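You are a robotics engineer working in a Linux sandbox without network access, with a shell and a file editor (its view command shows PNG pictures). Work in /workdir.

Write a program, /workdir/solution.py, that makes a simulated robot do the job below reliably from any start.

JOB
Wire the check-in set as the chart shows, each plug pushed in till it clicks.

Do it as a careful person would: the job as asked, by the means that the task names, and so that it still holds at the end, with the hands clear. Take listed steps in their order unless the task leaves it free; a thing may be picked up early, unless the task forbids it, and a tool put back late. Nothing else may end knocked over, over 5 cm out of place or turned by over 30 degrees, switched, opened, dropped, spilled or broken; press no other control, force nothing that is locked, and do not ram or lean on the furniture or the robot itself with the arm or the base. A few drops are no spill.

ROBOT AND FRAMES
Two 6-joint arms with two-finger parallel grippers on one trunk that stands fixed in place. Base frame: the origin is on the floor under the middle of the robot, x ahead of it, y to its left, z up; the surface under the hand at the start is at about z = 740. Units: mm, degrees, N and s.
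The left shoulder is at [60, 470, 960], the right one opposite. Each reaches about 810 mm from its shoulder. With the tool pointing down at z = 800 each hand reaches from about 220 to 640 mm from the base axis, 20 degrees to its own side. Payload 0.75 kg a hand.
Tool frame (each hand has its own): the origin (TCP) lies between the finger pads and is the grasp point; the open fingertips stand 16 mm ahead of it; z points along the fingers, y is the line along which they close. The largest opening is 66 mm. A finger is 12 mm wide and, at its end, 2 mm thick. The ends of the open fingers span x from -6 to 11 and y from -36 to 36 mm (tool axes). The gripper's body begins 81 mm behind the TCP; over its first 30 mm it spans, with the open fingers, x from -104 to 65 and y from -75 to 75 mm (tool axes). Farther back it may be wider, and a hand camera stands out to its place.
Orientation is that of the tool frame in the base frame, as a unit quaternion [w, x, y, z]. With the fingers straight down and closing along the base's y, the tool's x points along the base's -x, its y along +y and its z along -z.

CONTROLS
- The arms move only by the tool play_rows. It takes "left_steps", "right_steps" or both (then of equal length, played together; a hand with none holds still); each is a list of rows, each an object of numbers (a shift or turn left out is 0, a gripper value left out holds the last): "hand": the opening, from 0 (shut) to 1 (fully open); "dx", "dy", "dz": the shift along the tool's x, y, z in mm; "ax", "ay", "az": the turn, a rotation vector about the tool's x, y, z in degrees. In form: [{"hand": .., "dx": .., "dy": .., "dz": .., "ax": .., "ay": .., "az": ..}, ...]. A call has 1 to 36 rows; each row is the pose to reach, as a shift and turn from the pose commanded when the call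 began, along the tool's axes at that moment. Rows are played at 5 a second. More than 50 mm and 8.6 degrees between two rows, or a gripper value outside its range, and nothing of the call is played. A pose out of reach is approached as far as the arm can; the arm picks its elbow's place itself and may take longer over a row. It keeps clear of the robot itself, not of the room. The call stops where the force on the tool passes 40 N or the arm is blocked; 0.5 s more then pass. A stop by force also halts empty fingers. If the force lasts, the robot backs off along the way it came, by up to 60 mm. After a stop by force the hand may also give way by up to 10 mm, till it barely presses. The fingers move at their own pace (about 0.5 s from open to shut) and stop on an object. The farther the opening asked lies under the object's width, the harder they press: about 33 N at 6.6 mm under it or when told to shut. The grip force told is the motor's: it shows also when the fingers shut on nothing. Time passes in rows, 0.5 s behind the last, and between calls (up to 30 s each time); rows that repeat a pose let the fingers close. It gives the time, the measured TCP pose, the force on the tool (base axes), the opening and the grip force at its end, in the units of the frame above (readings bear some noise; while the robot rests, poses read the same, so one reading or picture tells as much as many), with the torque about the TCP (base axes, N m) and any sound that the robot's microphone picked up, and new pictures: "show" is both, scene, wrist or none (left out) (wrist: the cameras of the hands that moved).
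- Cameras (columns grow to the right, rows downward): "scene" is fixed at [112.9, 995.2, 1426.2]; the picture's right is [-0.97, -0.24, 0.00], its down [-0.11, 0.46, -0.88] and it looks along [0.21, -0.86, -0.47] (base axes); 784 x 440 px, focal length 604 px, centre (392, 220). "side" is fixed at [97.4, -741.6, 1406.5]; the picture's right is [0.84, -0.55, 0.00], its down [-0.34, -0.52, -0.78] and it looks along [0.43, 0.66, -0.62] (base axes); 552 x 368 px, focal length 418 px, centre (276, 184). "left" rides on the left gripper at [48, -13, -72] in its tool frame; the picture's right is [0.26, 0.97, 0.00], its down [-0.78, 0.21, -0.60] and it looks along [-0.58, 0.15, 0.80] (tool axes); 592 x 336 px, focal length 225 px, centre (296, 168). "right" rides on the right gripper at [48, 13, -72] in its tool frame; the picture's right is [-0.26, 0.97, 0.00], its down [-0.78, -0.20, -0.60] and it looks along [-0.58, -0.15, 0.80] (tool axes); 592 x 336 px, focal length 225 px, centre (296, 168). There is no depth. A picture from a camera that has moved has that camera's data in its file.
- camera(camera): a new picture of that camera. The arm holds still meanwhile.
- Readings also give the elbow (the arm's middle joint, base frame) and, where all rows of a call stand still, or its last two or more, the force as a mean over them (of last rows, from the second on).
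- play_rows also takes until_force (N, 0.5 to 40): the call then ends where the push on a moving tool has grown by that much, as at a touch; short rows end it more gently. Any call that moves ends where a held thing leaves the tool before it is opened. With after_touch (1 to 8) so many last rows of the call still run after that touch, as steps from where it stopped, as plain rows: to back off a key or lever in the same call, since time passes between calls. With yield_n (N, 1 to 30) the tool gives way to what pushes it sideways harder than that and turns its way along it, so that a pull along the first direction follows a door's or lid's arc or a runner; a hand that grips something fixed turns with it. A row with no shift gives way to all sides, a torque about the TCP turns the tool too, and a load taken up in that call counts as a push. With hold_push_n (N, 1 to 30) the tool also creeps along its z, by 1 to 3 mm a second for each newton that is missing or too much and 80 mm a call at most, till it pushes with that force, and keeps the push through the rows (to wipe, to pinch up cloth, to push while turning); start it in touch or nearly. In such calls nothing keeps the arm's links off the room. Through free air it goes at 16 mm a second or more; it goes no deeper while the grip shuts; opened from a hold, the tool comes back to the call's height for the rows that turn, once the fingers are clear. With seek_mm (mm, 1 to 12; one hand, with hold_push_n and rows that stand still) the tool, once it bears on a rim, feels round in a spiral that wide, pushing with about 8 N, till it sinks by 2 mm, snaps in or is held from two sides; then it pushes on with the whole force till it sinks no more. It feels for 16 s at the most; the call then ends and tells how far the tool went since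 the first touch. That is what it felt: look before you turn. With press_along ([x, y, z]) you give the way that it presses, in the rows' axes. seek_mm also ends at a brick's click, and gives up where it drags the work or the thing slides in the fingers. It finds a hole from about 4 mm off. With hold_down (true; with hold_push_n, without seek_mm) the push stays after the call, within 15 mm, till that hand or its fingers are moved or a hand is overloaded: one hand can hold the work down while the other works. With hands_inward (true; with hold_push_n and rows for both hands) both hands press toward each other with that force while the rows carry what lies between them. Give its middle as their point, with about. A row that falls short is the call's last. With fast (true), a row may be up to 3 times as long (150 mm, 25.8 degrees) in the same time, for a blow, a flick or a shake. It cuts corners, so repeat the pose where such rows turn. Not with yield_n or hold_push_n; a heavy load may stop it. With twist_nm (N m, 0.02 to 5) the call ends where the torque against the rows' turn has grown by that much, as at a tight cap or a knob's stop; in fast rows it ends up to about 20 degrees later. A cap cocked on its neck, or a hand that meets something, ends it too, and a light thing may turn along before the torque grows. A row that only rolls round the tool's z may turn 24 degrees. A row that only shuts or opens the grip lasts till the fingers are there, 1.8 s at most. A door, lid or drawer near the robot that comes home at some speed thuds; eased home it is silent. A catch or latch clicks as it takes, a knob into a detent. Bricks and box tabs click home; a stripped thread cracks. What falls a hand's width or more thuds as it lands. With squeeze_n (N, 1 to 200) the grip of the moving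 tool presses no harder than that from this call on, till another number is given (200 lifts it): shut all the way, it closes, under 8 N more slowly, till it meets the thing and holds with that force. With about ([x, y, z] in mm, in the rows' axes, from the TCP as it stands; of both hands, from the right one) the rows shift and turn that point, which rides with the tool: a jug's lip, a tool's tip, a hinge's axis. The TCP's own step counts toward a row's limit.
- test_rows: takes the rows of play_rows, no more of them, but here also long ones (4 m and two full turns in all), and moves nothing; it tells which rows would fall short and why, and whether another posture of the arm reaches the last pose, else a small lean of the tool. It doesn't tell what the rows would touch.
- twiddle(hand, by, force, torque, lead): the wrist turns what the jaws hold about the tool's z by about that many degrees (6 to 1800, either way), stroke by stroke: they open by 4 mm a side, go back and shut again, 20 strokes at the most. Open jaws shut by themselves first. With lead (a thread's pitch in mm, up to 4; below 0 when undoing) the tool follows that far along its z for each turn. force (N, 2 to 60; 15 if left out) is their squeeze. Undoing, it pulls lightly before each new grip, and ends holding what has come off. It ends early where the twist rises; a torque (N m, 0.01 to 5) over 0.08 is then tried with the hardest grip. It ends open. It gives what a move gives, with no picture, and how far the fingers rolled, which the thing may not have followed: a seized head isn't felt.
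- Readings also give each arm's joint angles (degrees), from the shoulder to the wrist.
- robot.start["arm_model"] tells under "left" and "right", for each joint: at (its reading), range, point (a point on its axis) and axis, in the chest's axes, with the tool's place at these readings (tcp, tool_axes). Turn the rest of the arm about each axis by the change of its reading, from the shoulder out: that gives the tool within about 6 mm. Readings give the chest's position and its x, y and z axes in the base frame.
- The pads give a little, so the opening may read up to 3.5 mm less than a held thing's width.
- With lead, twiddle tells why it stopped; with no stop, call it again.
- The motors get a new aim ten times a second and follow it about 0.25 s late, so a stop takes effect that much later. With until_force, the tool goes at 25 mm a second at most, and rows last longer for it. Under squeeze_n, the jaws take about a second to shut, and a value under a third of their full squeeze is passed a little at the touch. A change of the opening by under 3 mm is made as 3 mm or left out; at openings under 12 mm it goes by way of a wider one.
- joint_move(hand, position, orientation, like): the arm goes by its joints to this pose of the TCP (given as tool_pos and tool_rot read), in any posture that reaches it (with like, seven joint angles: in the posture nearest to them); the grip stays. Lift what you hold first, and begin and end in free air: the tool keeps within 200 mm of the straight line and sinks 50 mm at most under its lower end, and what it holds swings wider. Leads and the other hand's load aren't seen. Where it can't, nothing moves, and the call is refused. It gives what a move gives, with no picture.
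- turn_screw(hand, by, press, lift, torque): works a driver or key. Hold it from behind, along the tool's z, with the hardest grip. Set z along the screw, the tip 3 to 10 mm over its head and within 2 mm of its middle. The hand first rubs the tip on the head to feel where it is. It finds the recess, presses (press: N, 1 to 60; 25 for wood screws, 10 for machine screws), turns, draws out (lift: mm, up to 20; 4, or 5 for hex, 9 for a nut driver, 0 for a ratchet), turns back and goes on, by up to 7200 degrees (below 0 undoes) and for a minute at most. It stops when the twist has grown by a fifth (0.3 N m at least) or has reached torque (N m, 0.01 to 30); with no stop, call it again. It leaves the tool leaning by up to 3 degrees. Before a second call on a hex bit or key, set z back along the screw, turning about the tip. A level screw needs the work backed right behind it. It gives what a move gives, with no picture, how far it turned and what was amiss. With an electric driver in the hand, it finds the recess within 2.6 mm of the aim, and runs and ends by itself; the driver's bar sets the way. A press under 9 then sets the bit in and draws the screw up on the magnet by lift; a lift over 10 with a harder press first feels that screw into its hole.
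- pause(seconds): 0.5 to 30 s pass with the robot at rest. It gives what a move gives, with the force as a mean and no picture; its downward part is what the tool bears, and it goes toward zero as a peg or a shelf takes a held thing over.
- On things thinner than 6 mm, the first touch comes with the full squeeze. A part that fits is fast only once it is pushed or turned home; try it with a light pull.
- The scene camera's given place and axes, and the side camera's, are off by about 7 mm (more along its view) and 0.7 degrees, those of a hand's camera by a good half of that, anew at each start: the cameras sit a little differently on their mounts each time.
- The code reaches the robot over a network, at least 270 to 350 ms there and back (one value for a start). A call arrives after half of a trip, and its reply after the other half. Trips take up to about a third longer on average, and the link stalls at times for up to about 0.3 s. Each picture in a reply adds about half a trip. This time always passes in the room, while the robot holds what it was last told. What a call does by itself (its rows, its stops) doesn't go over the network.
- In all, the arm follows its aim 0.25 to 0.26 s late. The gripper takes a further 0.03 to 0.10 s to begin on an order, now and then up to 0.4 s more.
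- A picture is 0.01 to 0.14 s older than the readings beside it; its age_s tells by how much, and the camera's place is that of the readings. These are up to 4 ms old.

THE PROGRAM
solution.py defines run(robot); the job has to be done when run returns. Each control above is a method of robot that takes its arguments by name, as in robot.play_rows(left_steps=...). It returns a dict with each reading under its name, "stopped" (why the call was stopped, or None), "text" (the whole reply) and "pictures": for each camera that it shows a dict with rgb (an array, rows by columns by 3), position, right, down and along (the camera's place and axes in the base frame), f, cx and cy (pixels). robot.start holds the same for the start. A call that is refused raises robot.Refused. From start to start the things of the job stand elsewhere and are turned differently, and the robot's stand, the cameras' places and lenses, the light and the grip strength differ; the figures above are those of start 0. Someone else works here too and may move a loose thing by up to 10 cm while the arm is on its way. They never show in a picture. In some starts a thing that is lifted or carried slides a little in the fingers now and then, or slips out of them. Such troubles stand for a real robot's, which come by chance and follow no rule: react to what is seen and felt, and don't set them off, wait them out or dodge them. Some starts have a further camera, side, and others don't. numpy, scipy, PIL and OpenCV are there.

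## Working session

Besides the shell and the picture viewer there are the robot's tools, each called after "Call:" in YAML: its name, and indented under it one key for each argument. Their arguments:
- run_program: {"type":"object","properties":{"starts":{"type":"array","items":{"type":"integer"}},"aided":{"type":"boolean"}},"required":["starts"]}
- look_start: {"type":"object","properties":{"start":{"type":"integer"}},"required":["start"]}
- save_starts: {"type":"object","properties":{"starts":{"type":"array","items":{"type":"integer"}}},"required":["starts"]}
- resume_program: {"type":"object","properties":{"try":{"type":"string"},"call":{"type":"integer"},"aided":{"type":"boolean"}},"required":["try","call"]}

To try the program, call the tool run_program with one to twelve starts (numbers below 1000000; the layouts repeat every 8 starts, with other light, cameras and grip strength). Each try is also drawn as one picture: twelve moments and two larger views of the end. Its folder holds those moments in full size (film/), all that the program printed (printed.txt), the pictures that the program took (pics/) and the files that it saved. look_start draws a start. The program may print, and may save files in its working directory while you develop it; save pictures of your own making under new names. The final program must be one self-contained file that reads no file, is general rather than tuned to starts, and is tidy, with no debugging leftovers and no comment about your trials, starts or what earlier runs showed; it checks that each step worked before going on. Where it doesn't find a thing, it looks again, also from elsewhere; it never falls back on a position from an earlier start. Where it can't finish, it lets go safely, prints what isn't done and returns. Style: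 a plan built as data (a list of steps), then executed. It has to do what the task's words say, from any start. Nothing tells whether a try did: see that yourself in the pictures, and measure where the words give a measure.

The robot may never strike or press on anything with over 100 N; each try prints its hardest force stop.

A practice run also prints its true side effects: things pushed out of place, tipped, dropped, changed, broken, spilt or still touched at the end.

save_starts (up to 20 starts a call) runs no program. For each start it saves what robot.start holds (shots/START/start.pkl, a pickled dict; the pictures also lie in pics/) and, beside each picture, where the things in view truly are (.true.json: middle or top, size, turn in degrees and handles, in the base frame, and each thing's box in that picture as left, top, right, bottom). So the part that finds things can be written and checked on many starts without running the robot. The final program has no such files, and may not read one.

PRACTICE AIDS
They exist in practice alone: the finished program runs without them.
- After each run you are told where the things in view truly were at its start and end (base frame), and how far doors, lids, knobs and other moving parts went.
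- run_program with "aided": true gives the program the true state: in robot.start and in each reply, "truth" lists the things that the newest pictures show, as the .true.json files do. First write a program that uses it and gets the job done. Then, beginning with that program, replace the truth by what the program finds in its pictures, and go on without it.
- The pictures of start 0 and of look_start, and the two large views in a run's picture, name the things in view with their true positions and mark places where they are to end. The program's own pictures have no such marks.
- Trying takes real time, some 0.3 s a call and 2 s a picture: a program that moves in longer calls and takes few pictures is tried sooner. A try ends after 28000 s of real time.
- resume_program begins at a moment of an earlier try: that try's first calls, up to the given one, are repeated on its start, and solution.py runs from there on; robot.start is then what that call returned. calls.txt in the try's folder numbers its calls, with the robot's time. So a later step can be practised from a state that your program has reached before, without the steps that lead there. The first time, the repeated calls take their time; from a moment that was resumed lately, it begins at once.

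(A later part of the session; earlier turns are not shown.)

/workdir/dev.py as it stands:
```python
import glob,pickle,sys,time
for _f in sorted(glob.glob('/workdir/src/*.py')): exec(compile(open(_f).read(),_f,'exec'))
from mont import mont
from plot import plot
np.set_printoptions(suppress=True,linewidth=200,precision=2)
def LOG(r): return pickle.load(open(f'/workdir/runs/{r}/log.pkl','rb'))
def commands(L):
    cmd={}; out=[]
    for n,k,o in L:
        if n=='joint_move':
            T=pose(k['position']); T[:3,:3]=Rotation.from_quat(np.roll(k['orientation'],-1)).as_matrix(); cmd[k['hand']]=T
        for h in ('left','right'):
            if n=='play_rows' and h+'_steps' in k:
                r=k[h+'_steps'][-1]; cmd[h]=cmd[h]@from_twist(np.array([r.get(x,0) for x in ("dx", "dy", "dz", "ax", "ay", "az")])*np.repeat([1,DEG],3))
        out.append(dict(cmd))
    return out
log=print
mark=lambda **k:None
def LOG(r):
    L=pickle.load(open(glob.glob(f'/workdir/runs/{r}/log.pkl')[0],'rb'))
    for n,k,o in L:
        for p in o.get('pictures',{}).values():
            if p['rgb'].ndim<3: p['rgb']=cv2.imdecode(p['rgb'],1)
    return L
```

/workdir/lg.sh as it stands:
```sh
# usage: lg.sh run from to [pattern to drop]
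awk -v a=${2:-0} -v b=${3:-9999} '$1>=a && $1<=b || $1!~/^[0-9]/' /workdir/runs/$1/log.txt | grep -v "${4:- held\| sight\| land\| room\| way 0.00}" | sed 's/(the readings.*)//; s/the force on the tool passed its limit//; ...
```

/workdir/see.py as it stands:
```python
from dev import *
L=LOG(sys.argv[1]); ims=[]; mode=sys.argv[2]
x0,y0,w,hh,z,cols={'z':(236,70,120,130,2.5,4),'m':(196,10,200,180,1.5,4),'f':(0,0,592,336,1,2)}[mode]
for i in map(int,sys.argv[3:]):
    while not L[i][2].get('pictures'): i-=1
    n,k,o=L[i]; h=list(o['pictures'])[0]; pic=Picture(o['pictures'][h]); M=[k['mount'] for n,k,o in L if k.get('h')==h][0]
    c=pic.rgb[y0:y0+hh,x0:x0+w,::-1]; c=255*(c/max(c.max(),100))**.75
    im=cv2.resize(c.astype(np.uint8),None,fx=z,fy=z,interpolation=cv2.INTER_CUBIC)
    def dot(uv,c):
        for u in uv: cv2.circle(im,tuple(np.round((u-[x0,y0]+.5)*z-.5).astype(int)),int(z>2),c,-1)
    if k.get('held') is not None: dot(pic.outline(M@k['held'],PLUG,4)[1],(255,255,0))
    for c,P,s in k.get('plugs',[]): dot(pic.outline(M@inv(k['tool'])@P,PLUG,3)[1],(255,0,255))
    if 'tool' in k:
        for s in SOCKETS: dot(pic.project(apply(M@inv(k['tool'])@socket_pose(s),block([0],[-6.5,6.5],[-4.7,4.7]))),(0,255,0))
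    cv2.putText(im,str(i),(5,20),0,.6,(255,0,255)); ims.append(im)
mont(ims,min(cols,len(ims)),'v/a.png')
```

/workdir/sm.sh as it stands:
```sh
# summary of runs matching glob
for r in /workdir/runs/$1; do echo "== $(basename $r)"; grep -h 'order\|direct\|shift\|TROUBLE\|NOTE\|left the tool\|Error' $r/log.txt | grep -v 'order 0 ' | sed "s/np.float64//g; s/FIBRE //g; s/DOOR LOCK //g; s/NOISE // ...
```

View /workdir/v/a.png

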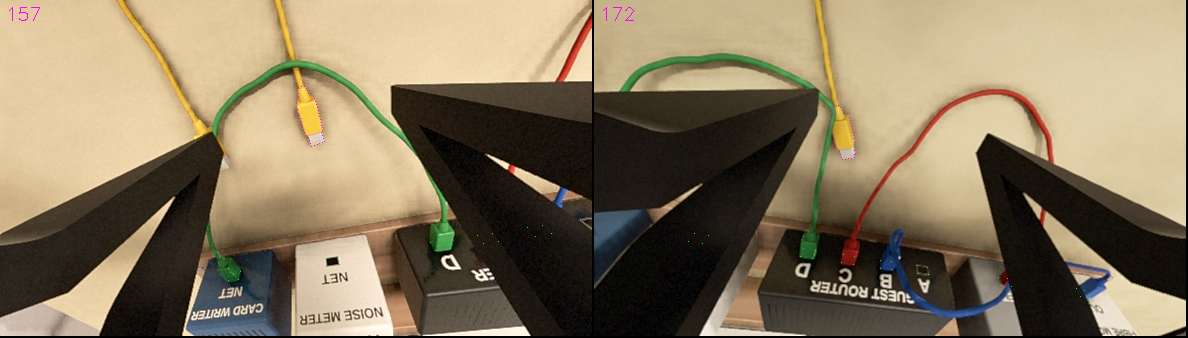

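Call:
run_program:
  starts: [1044,1052,1060,1068,1049,1057,1053,1061,1048,1050,1051,1055]
  aided: true

```text
start 1044: the program ran to its end; ended at 774 s after 265 calls; force stops 1, the hardest at 40 N; side effects: none; picture: runs/035_start1044/film.png
truly, at the start (base frame, mm): blue lead middle [330.0, 158.0, 755.0]; blue plug middle [478.0, 177.0, 757.0], turned -98.0 degrees; blue plug middle [411.0, 48.0, 757.0], turned -118.0 degrees; red lead middle [281.0, 249.0, 754.0]; red plug middle [348.0, 347.0, 757.0], turned -51.0 degrees; red plug middle [369.0, 340.0, 757.0], turned -27.0 degrees; yellow lead middle [293.0, -164.0, 753.0]; yellow plug middle [410.0, -101.0, 757.0], turned -82.0 degrees; yellow plug middle [423.0, -191.0, 757.0], turned -82.0 degrees; green lead middle [349.0, 58.0, 753.0]; green plug middle [459.0, 141.0, 757.0], turned -73.0 degrees; green plug middle [478.0, 44.0, 757.0], turned -74.0 degrees
truly, at the end (base frame, mm): blue lead middle [464.0, 185.0, 803.0]; blue plug middle [502.0, 362.0, 792.0], turned -81.0 degrees; blue plug middle [530.0, 97.0, 791.0], turned -85.0 degrees; red lead middle [409.0, 139.0, 770.0]; red plug middle [515.0, 248.0, 792.0], turned -84.0 degrees; red plug middle [535.0, 53.0, 792.0], turned -85.0 degrees; yellow lead middle [434.0, -1.0, 771.0]; yellow plug middle [526.0, 139.0, 792.0], turned -82.0 degrees; yellow plug middle [551.0, -100.0, 792.0], turned -84.0 degrees; green lead middle [454.0, -73.0, 773.0]; green plug middle [539.0, 9.0, 792.0], turned -86.0 degrees; green plug middle [561.0, -213.0, 792.0], turned -87.0 degrees
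214 STOP stopped in row 3 (left hand): the force on the tool passed its limit at 40 N (the readings
All eight plugs have clicked in as the chart shows.

start 1052: the program ran to its end; ended at 1068 s after 362 calls; force stops 1, the hardest at 40 N; side effects: none; picture: runs/035_start1052/film.png
truly, at the start (base frame, mm): blue lead middle [330.0, 158.0, 740.0]; blue plug middle [478.0, 177.0, 742.0], turned -98.0 degrees; blue plug middle [411.0, 48.0, 742.0], turned -118.0 degrees; red lead middle [281.0, 249.0, 739.0]; red plug middle [348.0, 347.0, 742.0], turned -51.0 degrees; red plug middle [369.0, 340.0, 742.0], turned -27.0 degrees; yellow lead middle [293.0, -164.0, 738.0]; yellow plug middle [410.0, -101.0, 742.0], turned -82.0 degrees; yellow plug middle [423.0, -191.0, 742.0], turned -82.0 degrees; green lead middle [349.0, 58.0, 738.0]; green plug middle [459.0, 141.0, 742.0], turned -73.0 degrees; green plug middle [478.0, 44.0, 742.0], turned -74.0 degrees
truly, at the end (base frame, mm): blue lead middle [415.0, 225.0, 752.0]; blue plug middle [503.0, 362.0, 777.0], turned -82.0 degrees; blue plug middle [530.0, 96.0, 776.0], turned -85.0 degrees; red lead middle [451.0, 153.0, 771.0]; red plug middle [535.0, 52.0, 777.0], turned -85.0 degrees; red plug middle [515.0, 248.0, 777.0], turned -84.0 degrees; yellow lead middle [435.0, -5.0, 758.0]; yellow plug middle [526.0, 140.0, 776.0], turned -83.0 degrees; yellow plug middle [550.0, -100.0, 776.0], turned -84.0 degrees; green lead middle [438.0, -113.0, 755.0]; green plug middle [540.0, 8.0, 777.0], turned -83.0 degrees; green plug middle [562.0, -214.0, 777.0], turned -86.0 degrees
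229 TROUBLE the fingers don't hold the plug alone
246 STOP stopped in row 16 (left hand): the force on the tool passed its limit at 40 N (the reading
246 TROUBLE the fingers can't get down to the plug
260 TROUBLE the fingers don't hold the plug alone
All eight plugs have clicked in as the chart shows.

start 1060: the program ran to its end; ended at 753 s after 261 calls; force stops 0; side effects: none; picture: runs/035_start1060/film.png
truly, at the start (base frame, mm): blue lead middle [330.0, 158.0, 752.0]; blue plug middle [478.0, 177.0, 754.0], turned -98.0 degrees; blue plug middle [411.0, 48.0, 755.0], turned -118.0 degrees; red lead middle [281.0, 249.0, 751.0]; red plug middle [348.0, 347.0, 754.0], turned -51.0 degrees; red plug middle [369.0, 340.0, 754.0], turned -27.0 degrees; yellow lead middle [293.0, -164.0, 750.0]; yellow plug middle [410.0, -101.0, 754.0], turned -82.0 degrees; yellow plug middle [423.0, -191.0, 754.0], turned -82.0 degrees; green lead middle [349.0, 58.0, 750.0]; green plug middle [459.0, 141.0, 754.0], turned -73.0 degrees; green plug middle [478.0, 44.0, 754.0], turned -74.0 degrees; wiring chart middle [814.0, 103.0, 940.0], turned -84.0 degrees
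truly, at the end (base frame, mm): blue lead middle [474.0, 187.0, 819.0]; blue plug middle [503.0, 362.0, 789.0], turned -81.0 degrees; blue plug middle [530.0, 96.0, 789.0], turned -85.0 degrees; red lead middle [409.0, 140.0, 768.0]; red plug middle [515.0, 248.0, 790.0], turned -84.0 degrees; red plug middle [535.0, 53.0, 789.0], turned -86.0 degrees; yellow lead middle [431.0, 3.0, 769.0]; yellow plug middle [526.0, 140.0, 789.0], turned -84.0 degrees; yellow plug middle [551.0, -100.0, 790.0], turned -84.0 degrees; green lead middle [439.0, -115.0, 767.0]; green plug middle [540.0, 8.0, 789.0], turned -83.0 degrees; green plug middle [562.0, -214.0, 789.0], turned -86.0 degrees
All eight plugs have clicked in as the chart shows.

start 1068: the program ran to its end; ended at 949 s after 330 calls; force stops 0; side effects: none; picture: runs/035_start1068/film.png
truly, at the start (base frame, mm): blue lead middle [330.0, 158.0, 744.0]; blue plug middle [478.0, 177.0, 746.0], turned -98.0 degrees; blue plug middle [411.0, 48.0, 746.0], turned -118.0 degrees; red lead middle [281.0, 249.0, 743.0]; red plug middle [348.0, 347.0, 746.0], turned -51.0 degrees; red plug middle [369.0, 340.0, 746.0], turned -27.0 degrees; yellow lead middle [293.0, -164.0, 742.0]; yellow plug middle [410.0, -101.0, 746.0], turned -82.0 degrees; yellow plug middle [423.0, -191.0, 746.0], turned -82.0 degrees; green lead middle [349.0, 58.0, 742.0]; green plug middle [459.0, 141.0, 746.0], turned -73.0 degrees; green plug middle [478.0, 44.0, 746.0], turned -74.0 degrees
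truly, at the end (base frame, mm): blue lead middle [473.0, 195.0, 813.0]; blue plug middle [503.0, 362.0, 781.0], turned -81.0 degrees; blue plug middle [530.0, 97.0, 781.0], turned -85.0 degrees; red lead middle [409.0, 139.0, 760.0]; red plug middle [515.0, 249.0, 781.0], turned -84.0 degrees; red plug middle [535.0, 53.0, 781.0], turned -85.0 degrees; yellow lead middle [438.0, -13.0, 763.0]; yellow plug middle [526.0, 140.0, 781.0], turned -84.0 degrees; yellow plug middle [551.0, -100.0, 781.0], turned -84.0 degrees; green lead middle [445.0, -83.0, 759.0]; green plug middle [539.0, 8.0, 781.0], turned -83.0 degrees; green plug middle [562.0, -213.0, 781.0], turned -87.0 degrees
All eight plugs have clicked in as the chart shows.

start 1049: the program ran to its end; ended at 620 s after 213 calls; force stops 0; side effects: none; picture: runs/035_start1049/film.png
truly, at the start (base frame, mm): blue lead middle [286.0, 25.0, 736.0]; blue plug middle [404.0, 85.0, 740.0], turned -83.0 degrees; blue plug middle [415.0, -5.0, 740.0], turned -83.0 degrees; red lead middle [357.0, 224.0, 736.0]; red plug middle [470.0, 293.0, 740.0], turned -79.0 degrees; red plug middle [488.0, 204.0, 740.0], turned -79.0 degrees; yellow lead middle [310.0, -289.0, 736.0]; yellow plug middle [420.0, -214.0, 740.0], turned -76.0 degrees; yellow plug middle [442.0, -302.0, 740.0], turned -76.0 degrees; green lead middle [339.0, -98.0, 736.0]; green plug middle [471.0, -86.0, 740.0], turned -105.0 degrees; green plug middle [448.0, -173.0, 740.0], turned -105.0 degrees
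truly, at the end (base frame, mm): blue lead middle [414.0, 156.0, 755.0]; blue plug middle [525.0, 287.0, 775.0], turned -92.0 degrees; blue plug middle [516.0, 20.0, 775.0], turned -92.0 degrees; red lead middle [401.0, 79.0, 753.0]; red plug middle [521.0, 172.0, 775.0], turned -91.0 degrees; red plug middle [514.0, -24.0, 775.0], turned -93.0 degrees; yellow lead middle [402.0, -51.0, 755.0]; yellow plug middle [517.0, 63.0, 775.0], turned -91.0 degrees; yellow plug middle [509.0, -177.0, 775.0], turned -93.0 degrees; green lead middle [395.0, -177.0, 753.0]; green plug middle [512.0, -69.0, 774.0], turned -92.0 degrees; green plug middle [505.0, -292.0, 775.0], turned -93.0 degrees
All eight plugs have clicked in as the chart shows.

start 1057: the program ran to its end; ended at 1306 s after 456 calls; force stops 1, the hardest at 40 N; side effects: none; picture: runs/035_start1057/film.png
truly, at the start (base frame, mm): blue lead middle [286.0, 25.0, 738.0]; blue plug middle [404.0, 85.0, 742.0], turned -83.0 degrees; blue plug middle [415.0, -5.0, 742.0], turned -83.0 degrees; red lead middle [357.0, 224.0, 738.0]; red plug middle [470.0, 293.0, 742.0], turned -79.0 degrees; red plug middle [488.0, 204.0, 742.0], turned -79.0 degrees; yellow lead middle [310.0, -289.0, 738.0]; yellow plug middle [420.0, -214.0, 742.0], turned -76.0 degrees; yellow plug middle [442.0, -302.0, 742.0], turned -76.0 degrees; green lead middle [339.0, -98.0, 738.0]; green plug middle [471.0, -85.0, 742.0], turned -104.0 degrees; green plug middle [448.0, -173.0, 742.0], turned -104.0 degrees
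truly, at the end (base frame, mm): blue lead middle [415.0, 157.0, 756.0]; blue plug middle [525.0, 287.0, 777.0], turned -91.0 degrees; blue plug middle [516.0, 20.0, 777.0], turned -93.0 degrees; red lead middle [407.0, 91.0, 761.0]; red plug middle [514.0, -24.0, 777.0], turned -93.0 degrees; red plug middle [521.0, 173.0, 777.0], turned 88.0 degrees; yellow lead middle [401.0, -56.0, 761.0]; yellow plug middle [517.0, 63.0, 777.0], turned -90.0 degrees; yellow plug middle [509.0, -177.0, 777.0], turned -92.0 degrees; green lead middle [395.0, -177.0, 756.0]; green plug middle [512.0, -69.0, 777.0], turned -91.0 degrees; green plug middle [505.0, -292.0, 777.0], turned -93.0 degrees
56 STOP stopped in row 9 (left hand): the force on the tool passed its limit at 40 N (the readings
103 TROUBLE the fingers don't hold the plug alone
118 TROUBLE the fingers don't hold the plug alone
148 TROUBLE the fingers don't hold the plug alone
163 TROUBLE the fingers don't hold the plug alone
175 TROUBLE the plug is not where it was
All eight plugs have clicked in as the chart shows.

start 1053: the program ran to its end; ended at 858 s after 298 calls; force stops 0; side effects: none; picture: runs/035_start1053/film.png
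truly, at the start (base frame, mm): blue lead middle [325.0, -22.0, 751.0]; blue plug middle [428.0, 61.0, 753.0], turned -71.0 degrees; blue plug middle [458.0, -24.0, 753.0], turned -72.0 degrees; red lead middle [308.0, 285.0, 750.0]; red plug middle [433.0, 329.0, 753.0], turned -90.0 degrees; red plug middle [432.0, 239.0, 753.0], turned -90.0 degrees; yellow lead middle [312.0, -257.0, 750.0]; yellow plug middle [392.0, -151.0, 753.0], turned -57.0 degrees; yellow plug middle [441.0, -227.0, 753.0], turned -57.0 degrees; green lead middle [352.0, 53.0, 750.0]; green plug middle [474.0, 105.0, 753.0], turned -87.0 degrees; green plug middle [479.0, 16.0, 753.0], turned -87.0 degrees
truly, at the end (base frame, mm): blue lead middle [394.0, 204.0, 766.0]; blue plug middle [483.0, 353.0, 788.0], turned -82.0 degrees; blue plug middle [512.0, 87.0, 788.0], turned -84.0 degrees; red lead middle [399.0, 120.0, 765.0]; red plug middle [496.0, 239.0, 788.0], turned -84.0 degrees; red plug middle [517.0, 43.0, 788.0], turned -85.0 degrees; yellow lead middle [410.0, -3.0, 768.0]; yellow plug middle [507.0, 129.0, 788.0], turned -81.0 degrees; yellow plug middle [533.0, -109.0, 788.0], turned -84.0 degrees; green lead middle [428.0, -105.0, 766.0]; green plug middle [521.0, -1.0, 788.0], turned -83.0 degrees; green plug middle [546.0, -223.0, 788.0], turned -85.0 degrees
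259 TROUBLE the fingers don't hold the plug alone
All eight plugs have clicked in as the chart shows.

start 1061: the program ran to its end; ended at 742 s after 264 calls; force stops 0; side effects: none; picture: runs/035_start1061/film.png
truly, at the start (base frame, mm): blue lead middle [325.0, -22.0, 738.0]; blue plug middle [428.0, 61.0, 741.0], turned -71.0 degrees; blue plug middle [458.0, -24.0, 741.0], turned -72.0 degrees; red lead middle [308.0, 285.0, 737.0]; red plug middle [433.0, 329.0, 741.0], turned -90.0 degrees; red plug middle [432.0, 239.0, 741.0], turned -90.0 degrees; yellow lead middle [311.0, -257.0, 737.0]; yellow plug middle [392.0, -152.0, 741.0], turned -57.0 degrees; yellow plug middle [441.0, -227.0, 741.0], turned -57.0 degrees; green lead middle [352.0, 53.0, 737.0]; green plug middle [474.0, 105.0, 741.0], turned -87.0 degrees; green plug middle [479.0, 15.0, 741.0], turned -87.0 degrees
truly, at the end (base frame, mm): blue lead middle [394.0, 198.0, 759.0]; blue plug middle [483.0, 353.0, 775.0], turned -83.0 degrees; blue plug middle [512.0, 86.0, 776.0], turned -84.0 degrees; red lead middle [393.0, 148.0, 756.0]; red plug middle [496.0, 239.0, 776.0], turned -84.0 degrees; red plug middle [516.0, 44.0, 776.0], turned -87.0 degrees; yellow lead middle [410.0, -1.0, 754.0]; yellow plug middle [507.0, 130.0, 776.0], turned -83.0 degrees; yellow plug middle [533.0, -109.0, 776.0], turned -85.0 degrees; green lead middle [425.0, -109.0, 752.0]; green plug middle [522.0, -1.0, 775.0], turned -84.0 degrees; green plug middle [545.0, -223.0, 776.0], turned -85.0 degrees
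All eight plugs have clicked in as the chart shows.

start 1048: the program ran to its end; ended at 935 s after 356 calls; force stops 3, the hardest at 40 N; side effects: none; picture: runs/035_start1048/film.png
truly, at the start (base frame, mm): blue lead middle [345.0, 101.0, 750.0]; blue plug middle [476.0, 86.0, 754.0], turned -116.0 degrees; blue plug middle [437.0, 5.0, 754.0], turned -116.0 degrees; red lead middle [356.0, 282.0, 750.0]; red plug middle [478.0, 232.0, 754.0], turned -132.0 degrees; red plug middle [418.0, 165.0, 754.0], turned -132.0 degrees; yellow lead middle [310.0, -294.0, 752.0]; yellow plug middle [432.0, -347.0, 754.0], turned -135.0 degrees; yellow plug middle [368.0, -411.0, 754.0], turned -132.0 degrees; green lead middle [310.0, -273.0, 752.0]; green plug middle [400.0, -176.0, 754.0], turned -64.0 degrees; green plug middle [441.0, -257.0, 755.0], turned -63.0 degrees; wiring chart middle [790.0, -160.0, 940.0], turned -101.0 degrees
truly, at the end (base frame, mm): blue lead middle [438.0, 65.0, 768.0]; blue plug middle [566.0, 177.0, 789.0], turned -100.0 degrees; blue plug middle [517.0, -85.0, 789.0], turned -102.0 degrees; red lead middle [412.0, -11.0, 768.0]; red plug middle [545.0, 64.0, 789.0], turned -100.0 degrees; red plug middle [508.0, -129.0, 789.0], turned -101.0 degrees; yellow lead middle [394.0, -140.0, 769.0]; yellow plug middle [524.0, -43.0, 789.0], turned -99.0 degrees; yellow plug middle [480.0, -280.0, 789.0], turned -101.0 degrees; green lead middle [368.0, -261.0, 768.0]; green plug middle [500.0, -173.0, 789.0], turned -100.0 degrees; green plug middle [459.0, -392.0, 789.0], turned -102.0 degrees
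242 STOP stopped in row 4 (right hand): the force on the tool passed its limit at 40 N (the reading
243 STOP stopped in row 7 (right hand): the force on the tool passed its limit at 40 N (the reading
244 STOP stopped in row 7 (right hand): the force on the tool passed its limit at 40 N (the reading
All eight plugs have clicked in as the chart shows.

start 1050: the program ran to its end; ended at 594 s after 216 calls; force stops 0; side effects: none; picture: runs/035_start1050/film.png
truly, at the start (base frame, mm): blue lead middle [330.0, 134.0, 744.0]; blue plug middle [447.0, 197.0, 747.0], turned -81.0 degrees; blue plug middle [461.0, 108.0, 747.0], turned -81.0 degrees; red lead middle [317.0, 275.0, 744.0]; red plug middle [436.0, 332.0, 747.0], turned -84.0 degrees; red plug middle [445.0, 242.0, 747.0], turned -84.0 degrees; yellow lead middle [371.0, -271.0, 744.0]; yellow plug middle [439.0, -157.0, 747.0], turned -50.0 degrees; yellow plug middle [496.0, -226.0, 747.0], turned -50.0 degrees; green lead middle [353.0, -106.0, 744.0]; green plug middle [429.0, 3.0, 747.0], turned -55.0 degrees; green plug middle [481.0, -71.0, 747.0], turned -55.0 degrees
truly, at the end (base frame, mm): blue lead middle [400.0, 192.0, 762.0]; blue plug middle [491.0, 338.0, 782.0], turned -84.0 degrees; blue plug middle [520.0, 72.0, 782.0], turned -85.0 degrees; red lead middle [398.0, 118.0, 762.0]; red plug middle [504.0, 224.0, 782.0], turned -84.0 degrees; red plug middle [524.0, 28.0, 782.0], turned -86.0 degrees; yellow lead middle [431.0, -43.0, 765.0]; yellow plug middle [515.0, 115.0, 782.0], turned -82.0 degrees; yellow plug middle [540.0, -125.0, 782.0], turned -83.0 degrees; green lead middle [435.0, -112.0, 762.0]; green plug middle [529.0, -16.0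, 782.0], turned -84.0 degrees; green plug middle [552.0, -238.0, 783.0], turned -87.0 degrees
All eight plugs have clicked in as the chart shows.

start 1051: the program ran to its end; ended at 769 s after 253 calls; force stops 0; side effects: none; picture: runs/035_start1051/film.png
truly, at the start (base frame, mm): blue lead middle [328.0, 77.0, 735.0]; blue plug middle [456.0, 110.0, 739.0], turned -95.0 degrees; blue plug middle [448.0, 20.0, 739.0], turned -95.0 degrees; red lead middle [268.0, 194.0, 734.0]; red plug middle [386.0, 255.0, 739.0], turned -83.0 degrees; red plug middle [398.0, 166.0, 739.0], turned -83.0 degrees; yellow lead middle [280.0, -153.0, 737.0]; yellow plug middle [410.0, -228.0, 739.0], turned -132.0 degrees; yellow plug middle [300.0, -276.0, 739.0], turned -145.0 degrees; green lead middle [281.0, -133.0, 736.0]; green plug middle [390.0, -66.0, 739.0], turned -81.0 degrees; green plug middle [417.0, -152.0, 739.0], turned -84.0 degrees
truly, at the end (base frame, mm): blue lead middle [438.0, 113.0, 752.0]; blue plug middle [559.0, 234.0, 774.0], turned -97.0 degrees; blue plug middle [526.0, -32.0, 773.0], turned -98.0 degrees; red lead middle [417.0, 35.0, 753.0]; red plug middle [545.0, 119.0, 774.0], turned -97.0 degrees; red plug middle [521.0, -76.0, 774.0], turned -97.0 degrees; yellow lead middle [406.0, -94.0, 754.0]; yellow plug middle [531.0, 11.0, 774.0], turned -96.0 degrees; yellow plug middle [501.0, -228.0, 774.0], turned -98.0 degrees; green lead middle [388.0, -216.0, 756.0]; green plug middle [486.0, -341.0, 774.0], turned 81.0 degrees; green plug middle [515.0, -120.0, 774.0], turned 83.0 degrees
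115 TROUBLE the plug is not where it was
118 TROUBLE there is no clear way
All eight plugs have clicked in as the chart shows.

start 1055: the program ran to its end; ended at 1136 s after 360 calls; force stops 0; side effects: none; picture: runs/035_start1055/film.png
truly, at the start (base frame, mm): blue lead middle [281.0, 70.0, 747.0]; blue plug middle [411.0, 29.0, 750.0], turned -127.0 degrees; blue plug middle [348.0, -43.0, 750.0], turned -127.0 degrees; red lead middle [343.0, 215.0, 746.0]; red plug middle [475.0, 211.0, 750.0], turned -112.0 degrees; red plug middle [442.0, 127.0, 750.0], turned -112.0 degrees; yellow lead middle [268.0, -287.0, 746.0]; yellow plug middle [396.0, -252.0, 750.0], turned -95.0 degrees; yellow plug middle [388.0, -342.0, 750.0], turned -95.0 degrees; green lead middle [335.0, -56.0, 746.0]; green plug middle [468.0, -60.0, 750.0], turned -112.0 degrees; green plug middle [434.0, -144.0, 750.0], turned -112.0 degrees
truly, at the end (base frame, mm): blue lead middle [429.0, 85.0, 762.0]; blue plug middle [543.0, 227.0, 785.0], turned -96.0 degrees; blue plug middle [515.0, -39.0, 785.0], turned -99.0 degrees; red lead middle [406.0, 25.0, 765.0]; red plug middle [532.0, 112.0, 785.0], turned -96.0 degrees; red plug middle [512.0, -84.0, 785.0], turned -97.0 degrees; yellow lead middle [397.0, -108.0, 763.0]; yellow plug middle [520.0, 2.0, 785.0], turned -93.0 degrees; yellow plug middle [496.0, -236.0, 785.0], turned -97.0 degrees; green lead middle [383.0, -226.0, 764.0]; green plug middle [507.0, -128.0, 785.0], turned -96.0 degrees; green plug middle [484.0, -350.0, 785.0], turned -97.0 degrees
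178 TROUBLE the plug sits badly in the fingers
220 TROUBLE the arm can't go that way
234 STOP stopped in row 10 (left hand): the arm was blocked; the commanded pose is now the measured
235 TROUBLE the arm was stopped on its way
248 TROUBLE the blue lead lies along the plug
263 TROUBLE the blue lead lies along the plug
All eight plugs have clicked in as the chart shows.
```

```bash
cd /workdir; rm -rf src_v6; cp -r src src_v6; for s in 1057 1055 1052 1048; do sh sm.sh 035_start$s | grep -v 'NOTE out' | cut -c1-52 | paste - - -; done; sh lg.sh 035_start1048 236 247 | cut -c1-80
```

```text
== 035_start1057	23 order 3 [B C HUB MODEM A METER~ WRITER METER D] 4	24 B blue[-112 -5][9 1 1] d left 27
42 C red[-69 293][13 1 0] direct 1 0 0 left 37	60 HUB red[-53 179][49 1 -7] d left 32	86 NOTE roll 1 -1 red[-150 180][73 0 -6] left 0 [-15
98 HUB red[-105 134][-74 -1 15] d left 27	103 TROUBLE the fingers dont hold the plug alone	109 HUB red[-104 135][-72 -1 6] direct 2 0 0 left 27
118 TROUBLE the fingers dont hold the plug alone	125 HUB red[-104 135][-73 -1 7] shift 4 -32 0 left 1	140 HUB red[-94 136][-36 0 -17] d left 18
148 TROUBLE the fingers dont hold the plug alone	155 HUB red[-94 138][-37 -2 1] direct 3 0 0 left 18	163 TROUBLE the fingers dont hold the plug alone
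169 HUB red[-93 138][-37 -2 2] shift 4 -32 0 left 15	175 TROUBLE the plug is not where it was	179 NOTE tug 1 [-175 143] 31 left 0 0
190 HUB red[-173 145][-6 -1 -17] d left 27	195 TROUBLE the fingers dont hold the plug alone	198 MODEM blue[-94 103][24 2 -4] d left 18
217 A yellow[-101 -214][16 0 -3] shift 3 0 0 right 1	229 A yellow[-189 -20][25 0 -1] d left 27	249 METER yellow[-103 -246][-62 0 2] shift 3 0 0 rig
261 WRITER green[-73 -171][-12 1 0] d right 22	279 METER yellow[-127 -57][-17 1 2] d right 27	298 D green[-52 -85 -33][25 1 -3] d right 27
324 order 0 [HUB] 1	326 HUB red[-161 147][-7 -1 -14] direct 3 0 0 left 2	336 TROUBLE the fingers dont hold the plug alone
341 HUB red[-154 142][-13 -2 -11] shift 5 -56 0 left	352 TROUBLE the plug was not lifted	356 NOTE tug 1 [-198 155] 15 left -15 0
367 HUB red[-238 191][35 2 -1] d left 22	370 TROUBLE the fingers cant get down to the plug	374 HUB red[-238 190][37 2 -2] direct 2 0 0 left 22
377 TROUBLE the fingers cant get down to the plug	381 HUB red[-238 190][37 1 -2] shift 4 -32 0 left -5	384 TROUBLE the fingers cant get down to the plug
387 NOTE tug 4 [-201 4] 161 right 15 0	391 TROUBLE the cable is not where it was	392 NOTE tug 2 [-148 65] 153 left 0 0
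404 HUB red[-238 190 -33][40 2 -1] d left 22	408 TROUBLE the fingers cant get down to the plug	412 HUB red[-237 190 -33][39 2 -2] direct 2 0 0 left
412 TROUBLE there is no clear way	419 order 0 [HUB] 1	422 HUB red[-237 190 -33][40 2 -1] shift 4 -32 0 lef
433 HUB red[-124 161][6 5 -1] d left 27		
== 035_start1055	32 order 2 [MODEM A METER WRITER D B C HUB] 219	33 MODEM blue[-125 81][-29 0 14] d left 22
52 A yellow[-112 -201][1 0 -2] shift 3 0 0 right 15	63 A yellow[-114 48][14 1 -2] d left 32	82 METER yellow[-117 -242][-67 0 2] d right 27
101 WRITER green[-84 -89][-15 1 4] d right 27	118 D green[-32 51][37 2 -1] shift 4 -32 0 right 15	133 D green[-54 0][46 0 -2] d right 27
150 B blue[-104 -91][-84 2 19] d right 27	178 TROUBLE the plug sits badly in the fingers	186 B blue[-78 26][-48 1 8] shift 3 0 0 left 25
202 B blue[-108 1][-56 1 9] direct 1 0 0 right 18	220 TROUBLE the arm cant go that way	223 C red[-104 181][-14 1 8] shift 3 0 0 left 15
235 TROUBLE the arm was stopped on its way	241 C red[-151 60][-38 1 1] shift 3 0 0 left 15	248 TROUBLE the blue lead lies along the plug
255 C red[-162 68][165 0 -2] shift 4 -32 0 left -5	263 TROUBLE the blue lead lies along the plug	271 C red[-125 52][-41 1 1] shift 4 -44 0 left 15
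281 TROUBLE the plug was not lifted	286 NOTE tug 0 [-193 107] -33 left 0 0	298 C red[-183 106][-19 -1 3] shift 3 0 0 left 15
313 C red[-187 39][-49 0 2] d right 18	333 HUB red[-79 262][51 1 -2] d left 27	
== 035_start1052	27 order 6 [MODEM B~ WRITER D B A C HUB METER] 285	28 MODEM blue[-57 108][-14 1 0] d left 18
47 B blue[-134 -5][-58 0 10] shift 3 0 0 left 15	63 WRITER green[-71 -24][10 0 0] d right 37	82 D green[-85 16][63 -1 -3] d right 37
101 B blue[-132 157 -33][-27 1 1] d left 18	120 A yellow[-153 -162][2 0 -1] shift 3 0 0 right 15	135 A yellow[-133 -26][69 2 -1] shift 3 0 0 right 25
148 A yellow[-137 22][83 1 -3] d left 18	170 C red[-127 240][-132 -1 3] d left 27	219 C red[-80 22][-176 -1 17] shift 3 0 0 left -5
229 TROUBLE the fingers dont hold the plug alone	237 C red[-79 21][-178 -1 16] shift 6 0 0 left -5	246 TROUBLE the fingers cant get down to the plug
250 C red[-79 21][-178 -1 17] shift 9 0 0 left -5	260 TROUBLE the fingers dont hold the plug alone	265 NOTE tug 0 [-126 15] -2 left 0 0
276 C red[-152 252][61 1 -1] d left 27	298 HUB red[-128 -13][-134 4 17] d left 27	323 METER yellow[-21 -262][-51 1 2] shift 4 -32 0 ri
335 METER yellow[-77 -226][-50 2 2] d right 27		
== 035_start1048	32 order 3 [B D C MODEM HUB A WRITER METER] 213	34 B blue[-108 96][-16 1 -1] shift 3 0 0 left 15
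46 B blue[-148 40][-31 2 -2] d right 27	64 D green[-111 -88][36 0 -3] d right 18	83 C red[-157 249][-31 1 1] shift 3 0 0 left 15
94 C red[-159 60][-31 1 2] d right 27	114 MODEM blue[-82 181][27 1 -1] d left 27	132 HUB red[-110 285][65 0 -1] d left 27
154 A yellow[-46 -251][-46 0 5] d right 27	199 A yellow[-159 -41][10 -1 8] d right 27	259 A yellow[-146 60][47 -1 -9] d right 27
300 WRITER green[-34 -155][-16 2 4] d right 18	317 METER yellow[-115 -204][-57 1 3] d right 27	325 NOTE pivot
331 METER yellow[-98 -180][-52 1 4] d right 27		
237 lined [-4.1 -0.7 0.5]
239 push 6 [ 5. -0.1 0.1] [-17.4, -12.4, 2.1] None
240 push 12 [ 7.1 -0.5 -0.8] [-23.9, -10.0, 2.8] None
241 push 18 [ 7.6 -0.3 -1.8] [-15.8, 4.1, 3.8] None
242 STOP stopped in row 4 (right hand): at 40 N (the reading
242 push 24 [ 7.3 0.4 -1.8] [11.0, 13.3, 2.0] None
243 STOP stopped in row 7 (right hand): at 40 N (the reading
243 push 30 [ 7.5 0.6 -1.9] [10.1, 12.4, 2.6] None
244 STOP stopped in row 7 (right hand): at 40 N (the reading
244 push 36 [ 8.1 0.6 -1.9] [3.0, 3.0, 2.1] None
247 push -3 [4.5 0.1 2.4] [11.2, 7.7, -2.7] None
cpu 57
```

```bash
cd /workdir && f(){ sh lg.sh $1 $2 $3 ' sight\| land\| room\| way\| seat' | sed 's/stopped in row.*hand)://; s/(the read.*//; s/ None//; s/\] \[-*[0-9.]*,.*\]/]/' | grep -v held | cut -c1-44 | paste - - - -; }; f 035_start1048 154 300; echo; f 035_start1055 150 222; echo; f 035_start1052 170 219
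```

```text
154 A yellow[ -46.4 -251.9 -35.3][-46 0 5] d	159 opening 13.90	164 lined [-4.4 -1. 0.2]	166 push 6 [ 2.7 0.2 -1. ]
170 lined [-4.1 0.6 1.4]	175 lined [-3.9 0.2 0.6]	180 lined [-4.7 1.1 0.5]	185 lined [-4.1 -0.8 1. ]
190 lined [-4.6 0.4 -0.8]	194 rest 1.37 [-160. -40. -34.5] 10.00	199 A yellow[-159.1 -41.1 -34.4][10 -1 8] di	209 opening 14.00
214 lined [-4.3 -1.6 -0.4]	216 push 6 [ 2.9 0.1 -1.6]	220 lined [-4.5 -0.1 0.2]	222 push 6 [ 2.4 0.6 -2.6]
226 lined [-3.5 0. 0.9]	228 push 6 [ 3.2 -0. -0.3]	232 lined [-5.1 1.5 1.2]	237 lined [-4.1 -0.7 0.5]
239 push 6 [ 5. -0.1 0.1]	240 push 12 [ 7.1 -0.5 -0.8]	241 push 18 [ 7.6 -0.3 -1.8]	242 STOP  at 40 N 
242 push 24 [ 7.3 0.4 -1.8]	243 STOP  at 40 N 	243 push 30 [ 7.5 0.6 -1.9]	244 STOP  at 40 N 
244 push 36 [ 8.1 0.6 -1.9]	247 push -3 [4.5 0.1 2.4]	250 lined [-5. -0.6 -2.8]	254 rest 0.68 [-145. 60. -34.5] 50.00
259 A yellow[-146.4 60.2 -34.5][47 -1 -9] di	267 opening 14.00	272 lined [-3.4 2.4 1.3]	277 lined [-4.4 -0.4 -0.2]
282 lined [-5. -0.4 1.5]	287 lined [-3.9 2.3 1.4]	292 lined [-3.9 -1.8 0.5]	294 push 6 [ 4.6 -0.7 0.4]
295 push 12 [ 6.4 -0.3 0.2]	296 push 18 [11. -0.5 0.1] snap	300 CARD WRITER green[ -34.4 -155.8 -34.1][-	cpu 57

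150 B blue[-104.3 -91.3 -34.5][-84 2 19] dir	152 NOTE out [20. 25. 0.] [25. 25. 0.]	159 opening 13.80	164 lined [-3.6 1.7 3. ]
169 lined [-3.6 0.2 1.2]	171 push 6 [ 5.7 0.2 -3.2]	172 push 12 [ 6.4 0.1 -2.7]	173 push 18 [ 7.2 0.3 -3.4]
174 push 24 [ 8.9 0.4 -3.7]	178 TROUBLE the plug sits badly in the finge	186 rest 3.17 [-115. 0. -34.5] -10.00	186 B blue[-78.2 26.1 -34.9][-48 1 8] shift 
188 NOTE out [10. -5. 0.] [ 30. -10. 0.]	195 opening 13.80	202 B blue[-108.7 1.4 -34.7][-56 1 9] direct	204 NOTE out [0. 0. 0.] [60. 20. 0.]
210 opening 13.80	215 lined [-3.3 0.3 0.9]	217 push 6 [ 5.9 -0.1 -0.7]	218 push 12 [11.7 0.1 -0.6] snap
cpu 131			

170 C red[-127.8 240.1 -34.6][-132 -1 3] dir	172 NOTE out [ 5. 20. 0.] [60. 15. 0.]	179 opening 14.00	185 lined [-6.8 -2.5 -0.8]
190 lined [-4.1 -0.6 0.2]	195 lined [-4.1 0. 2. ]	200 lined [-4.1 -0.6 1. ]	205 lined [-4.1 -1.8 -0.8]
210 lined [-5.1 0.1 -1. ]	214 rest 1.09 [-70. 20. -34.5] -10.00	219 rest 0.73 [-160. 40. -34.5] -50.00	219 C red[-80.7 22.3 -34.3][-176 -1 17] shif
cpu 72			
```

```bash
cd /workdir && python3 see.py 035_start1048 z 163 169 213 271 && cp v/a.png v/b.png && python3 see.py 035_start1052 z 179 184 189 204 && cp v/a.png v/c.png && python3 see.py 035_start1055 z 163 168 178 214 && python3 - <<'E'
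import cv2,numpy as np
a=np.vstack([cv2.imread('/workdir/v/%s.png'%k) for k in 'bca']); cv2.imwrite('/workdir/v/a.png',a)
E
grep -h held runs/035_start1048/log.txt | awk '$1>=159&&$1<=175' | tr -s ' '; grep -h held runs/035_start1052/log.txt | awk '$1>=179&&$1<=195' | tr -s ' '
```

```text
159 held [ 1. -0.2 12.8] [ 0.7 26.9 0.1] 1.00 1 13.90
162 held [ 1.3 -0.2 12.2] [ 0.2 26.9 -0.1] 1.00 1 13.90
163 held [ 1.5 -0.1 11.9] [ 0.2 27.2 0.1] 1.00 1 13.90
169 held [ 1.7 -0. 11.1] [-0.7 25.4 -0.2] 1.00 1 13.90
174 held [ 1.7 -0. 11. ] [-0.3 25.6 0. ] 1.00 1 13.90
179 held [-9.8 0.1 22.9] [ 0.6 43.5 0.4] 0.82 24 14.00
183 held [-12.4 -0. 26.6] [ 0.1 55.3 -0.2] 0.93 24 14.00
184 held [-11.8 -0. 26. ] [-0. 54.6 0.6] 0.93 1 14.00
189 held [-11.6 -0.1 25.5] [ 0.1 55.3 0.5] 0.89 1 14.00
194 held [-11.3 -0.2 25.3] [ 0.2 55.9 0.6] 0.88 1 14.00
```

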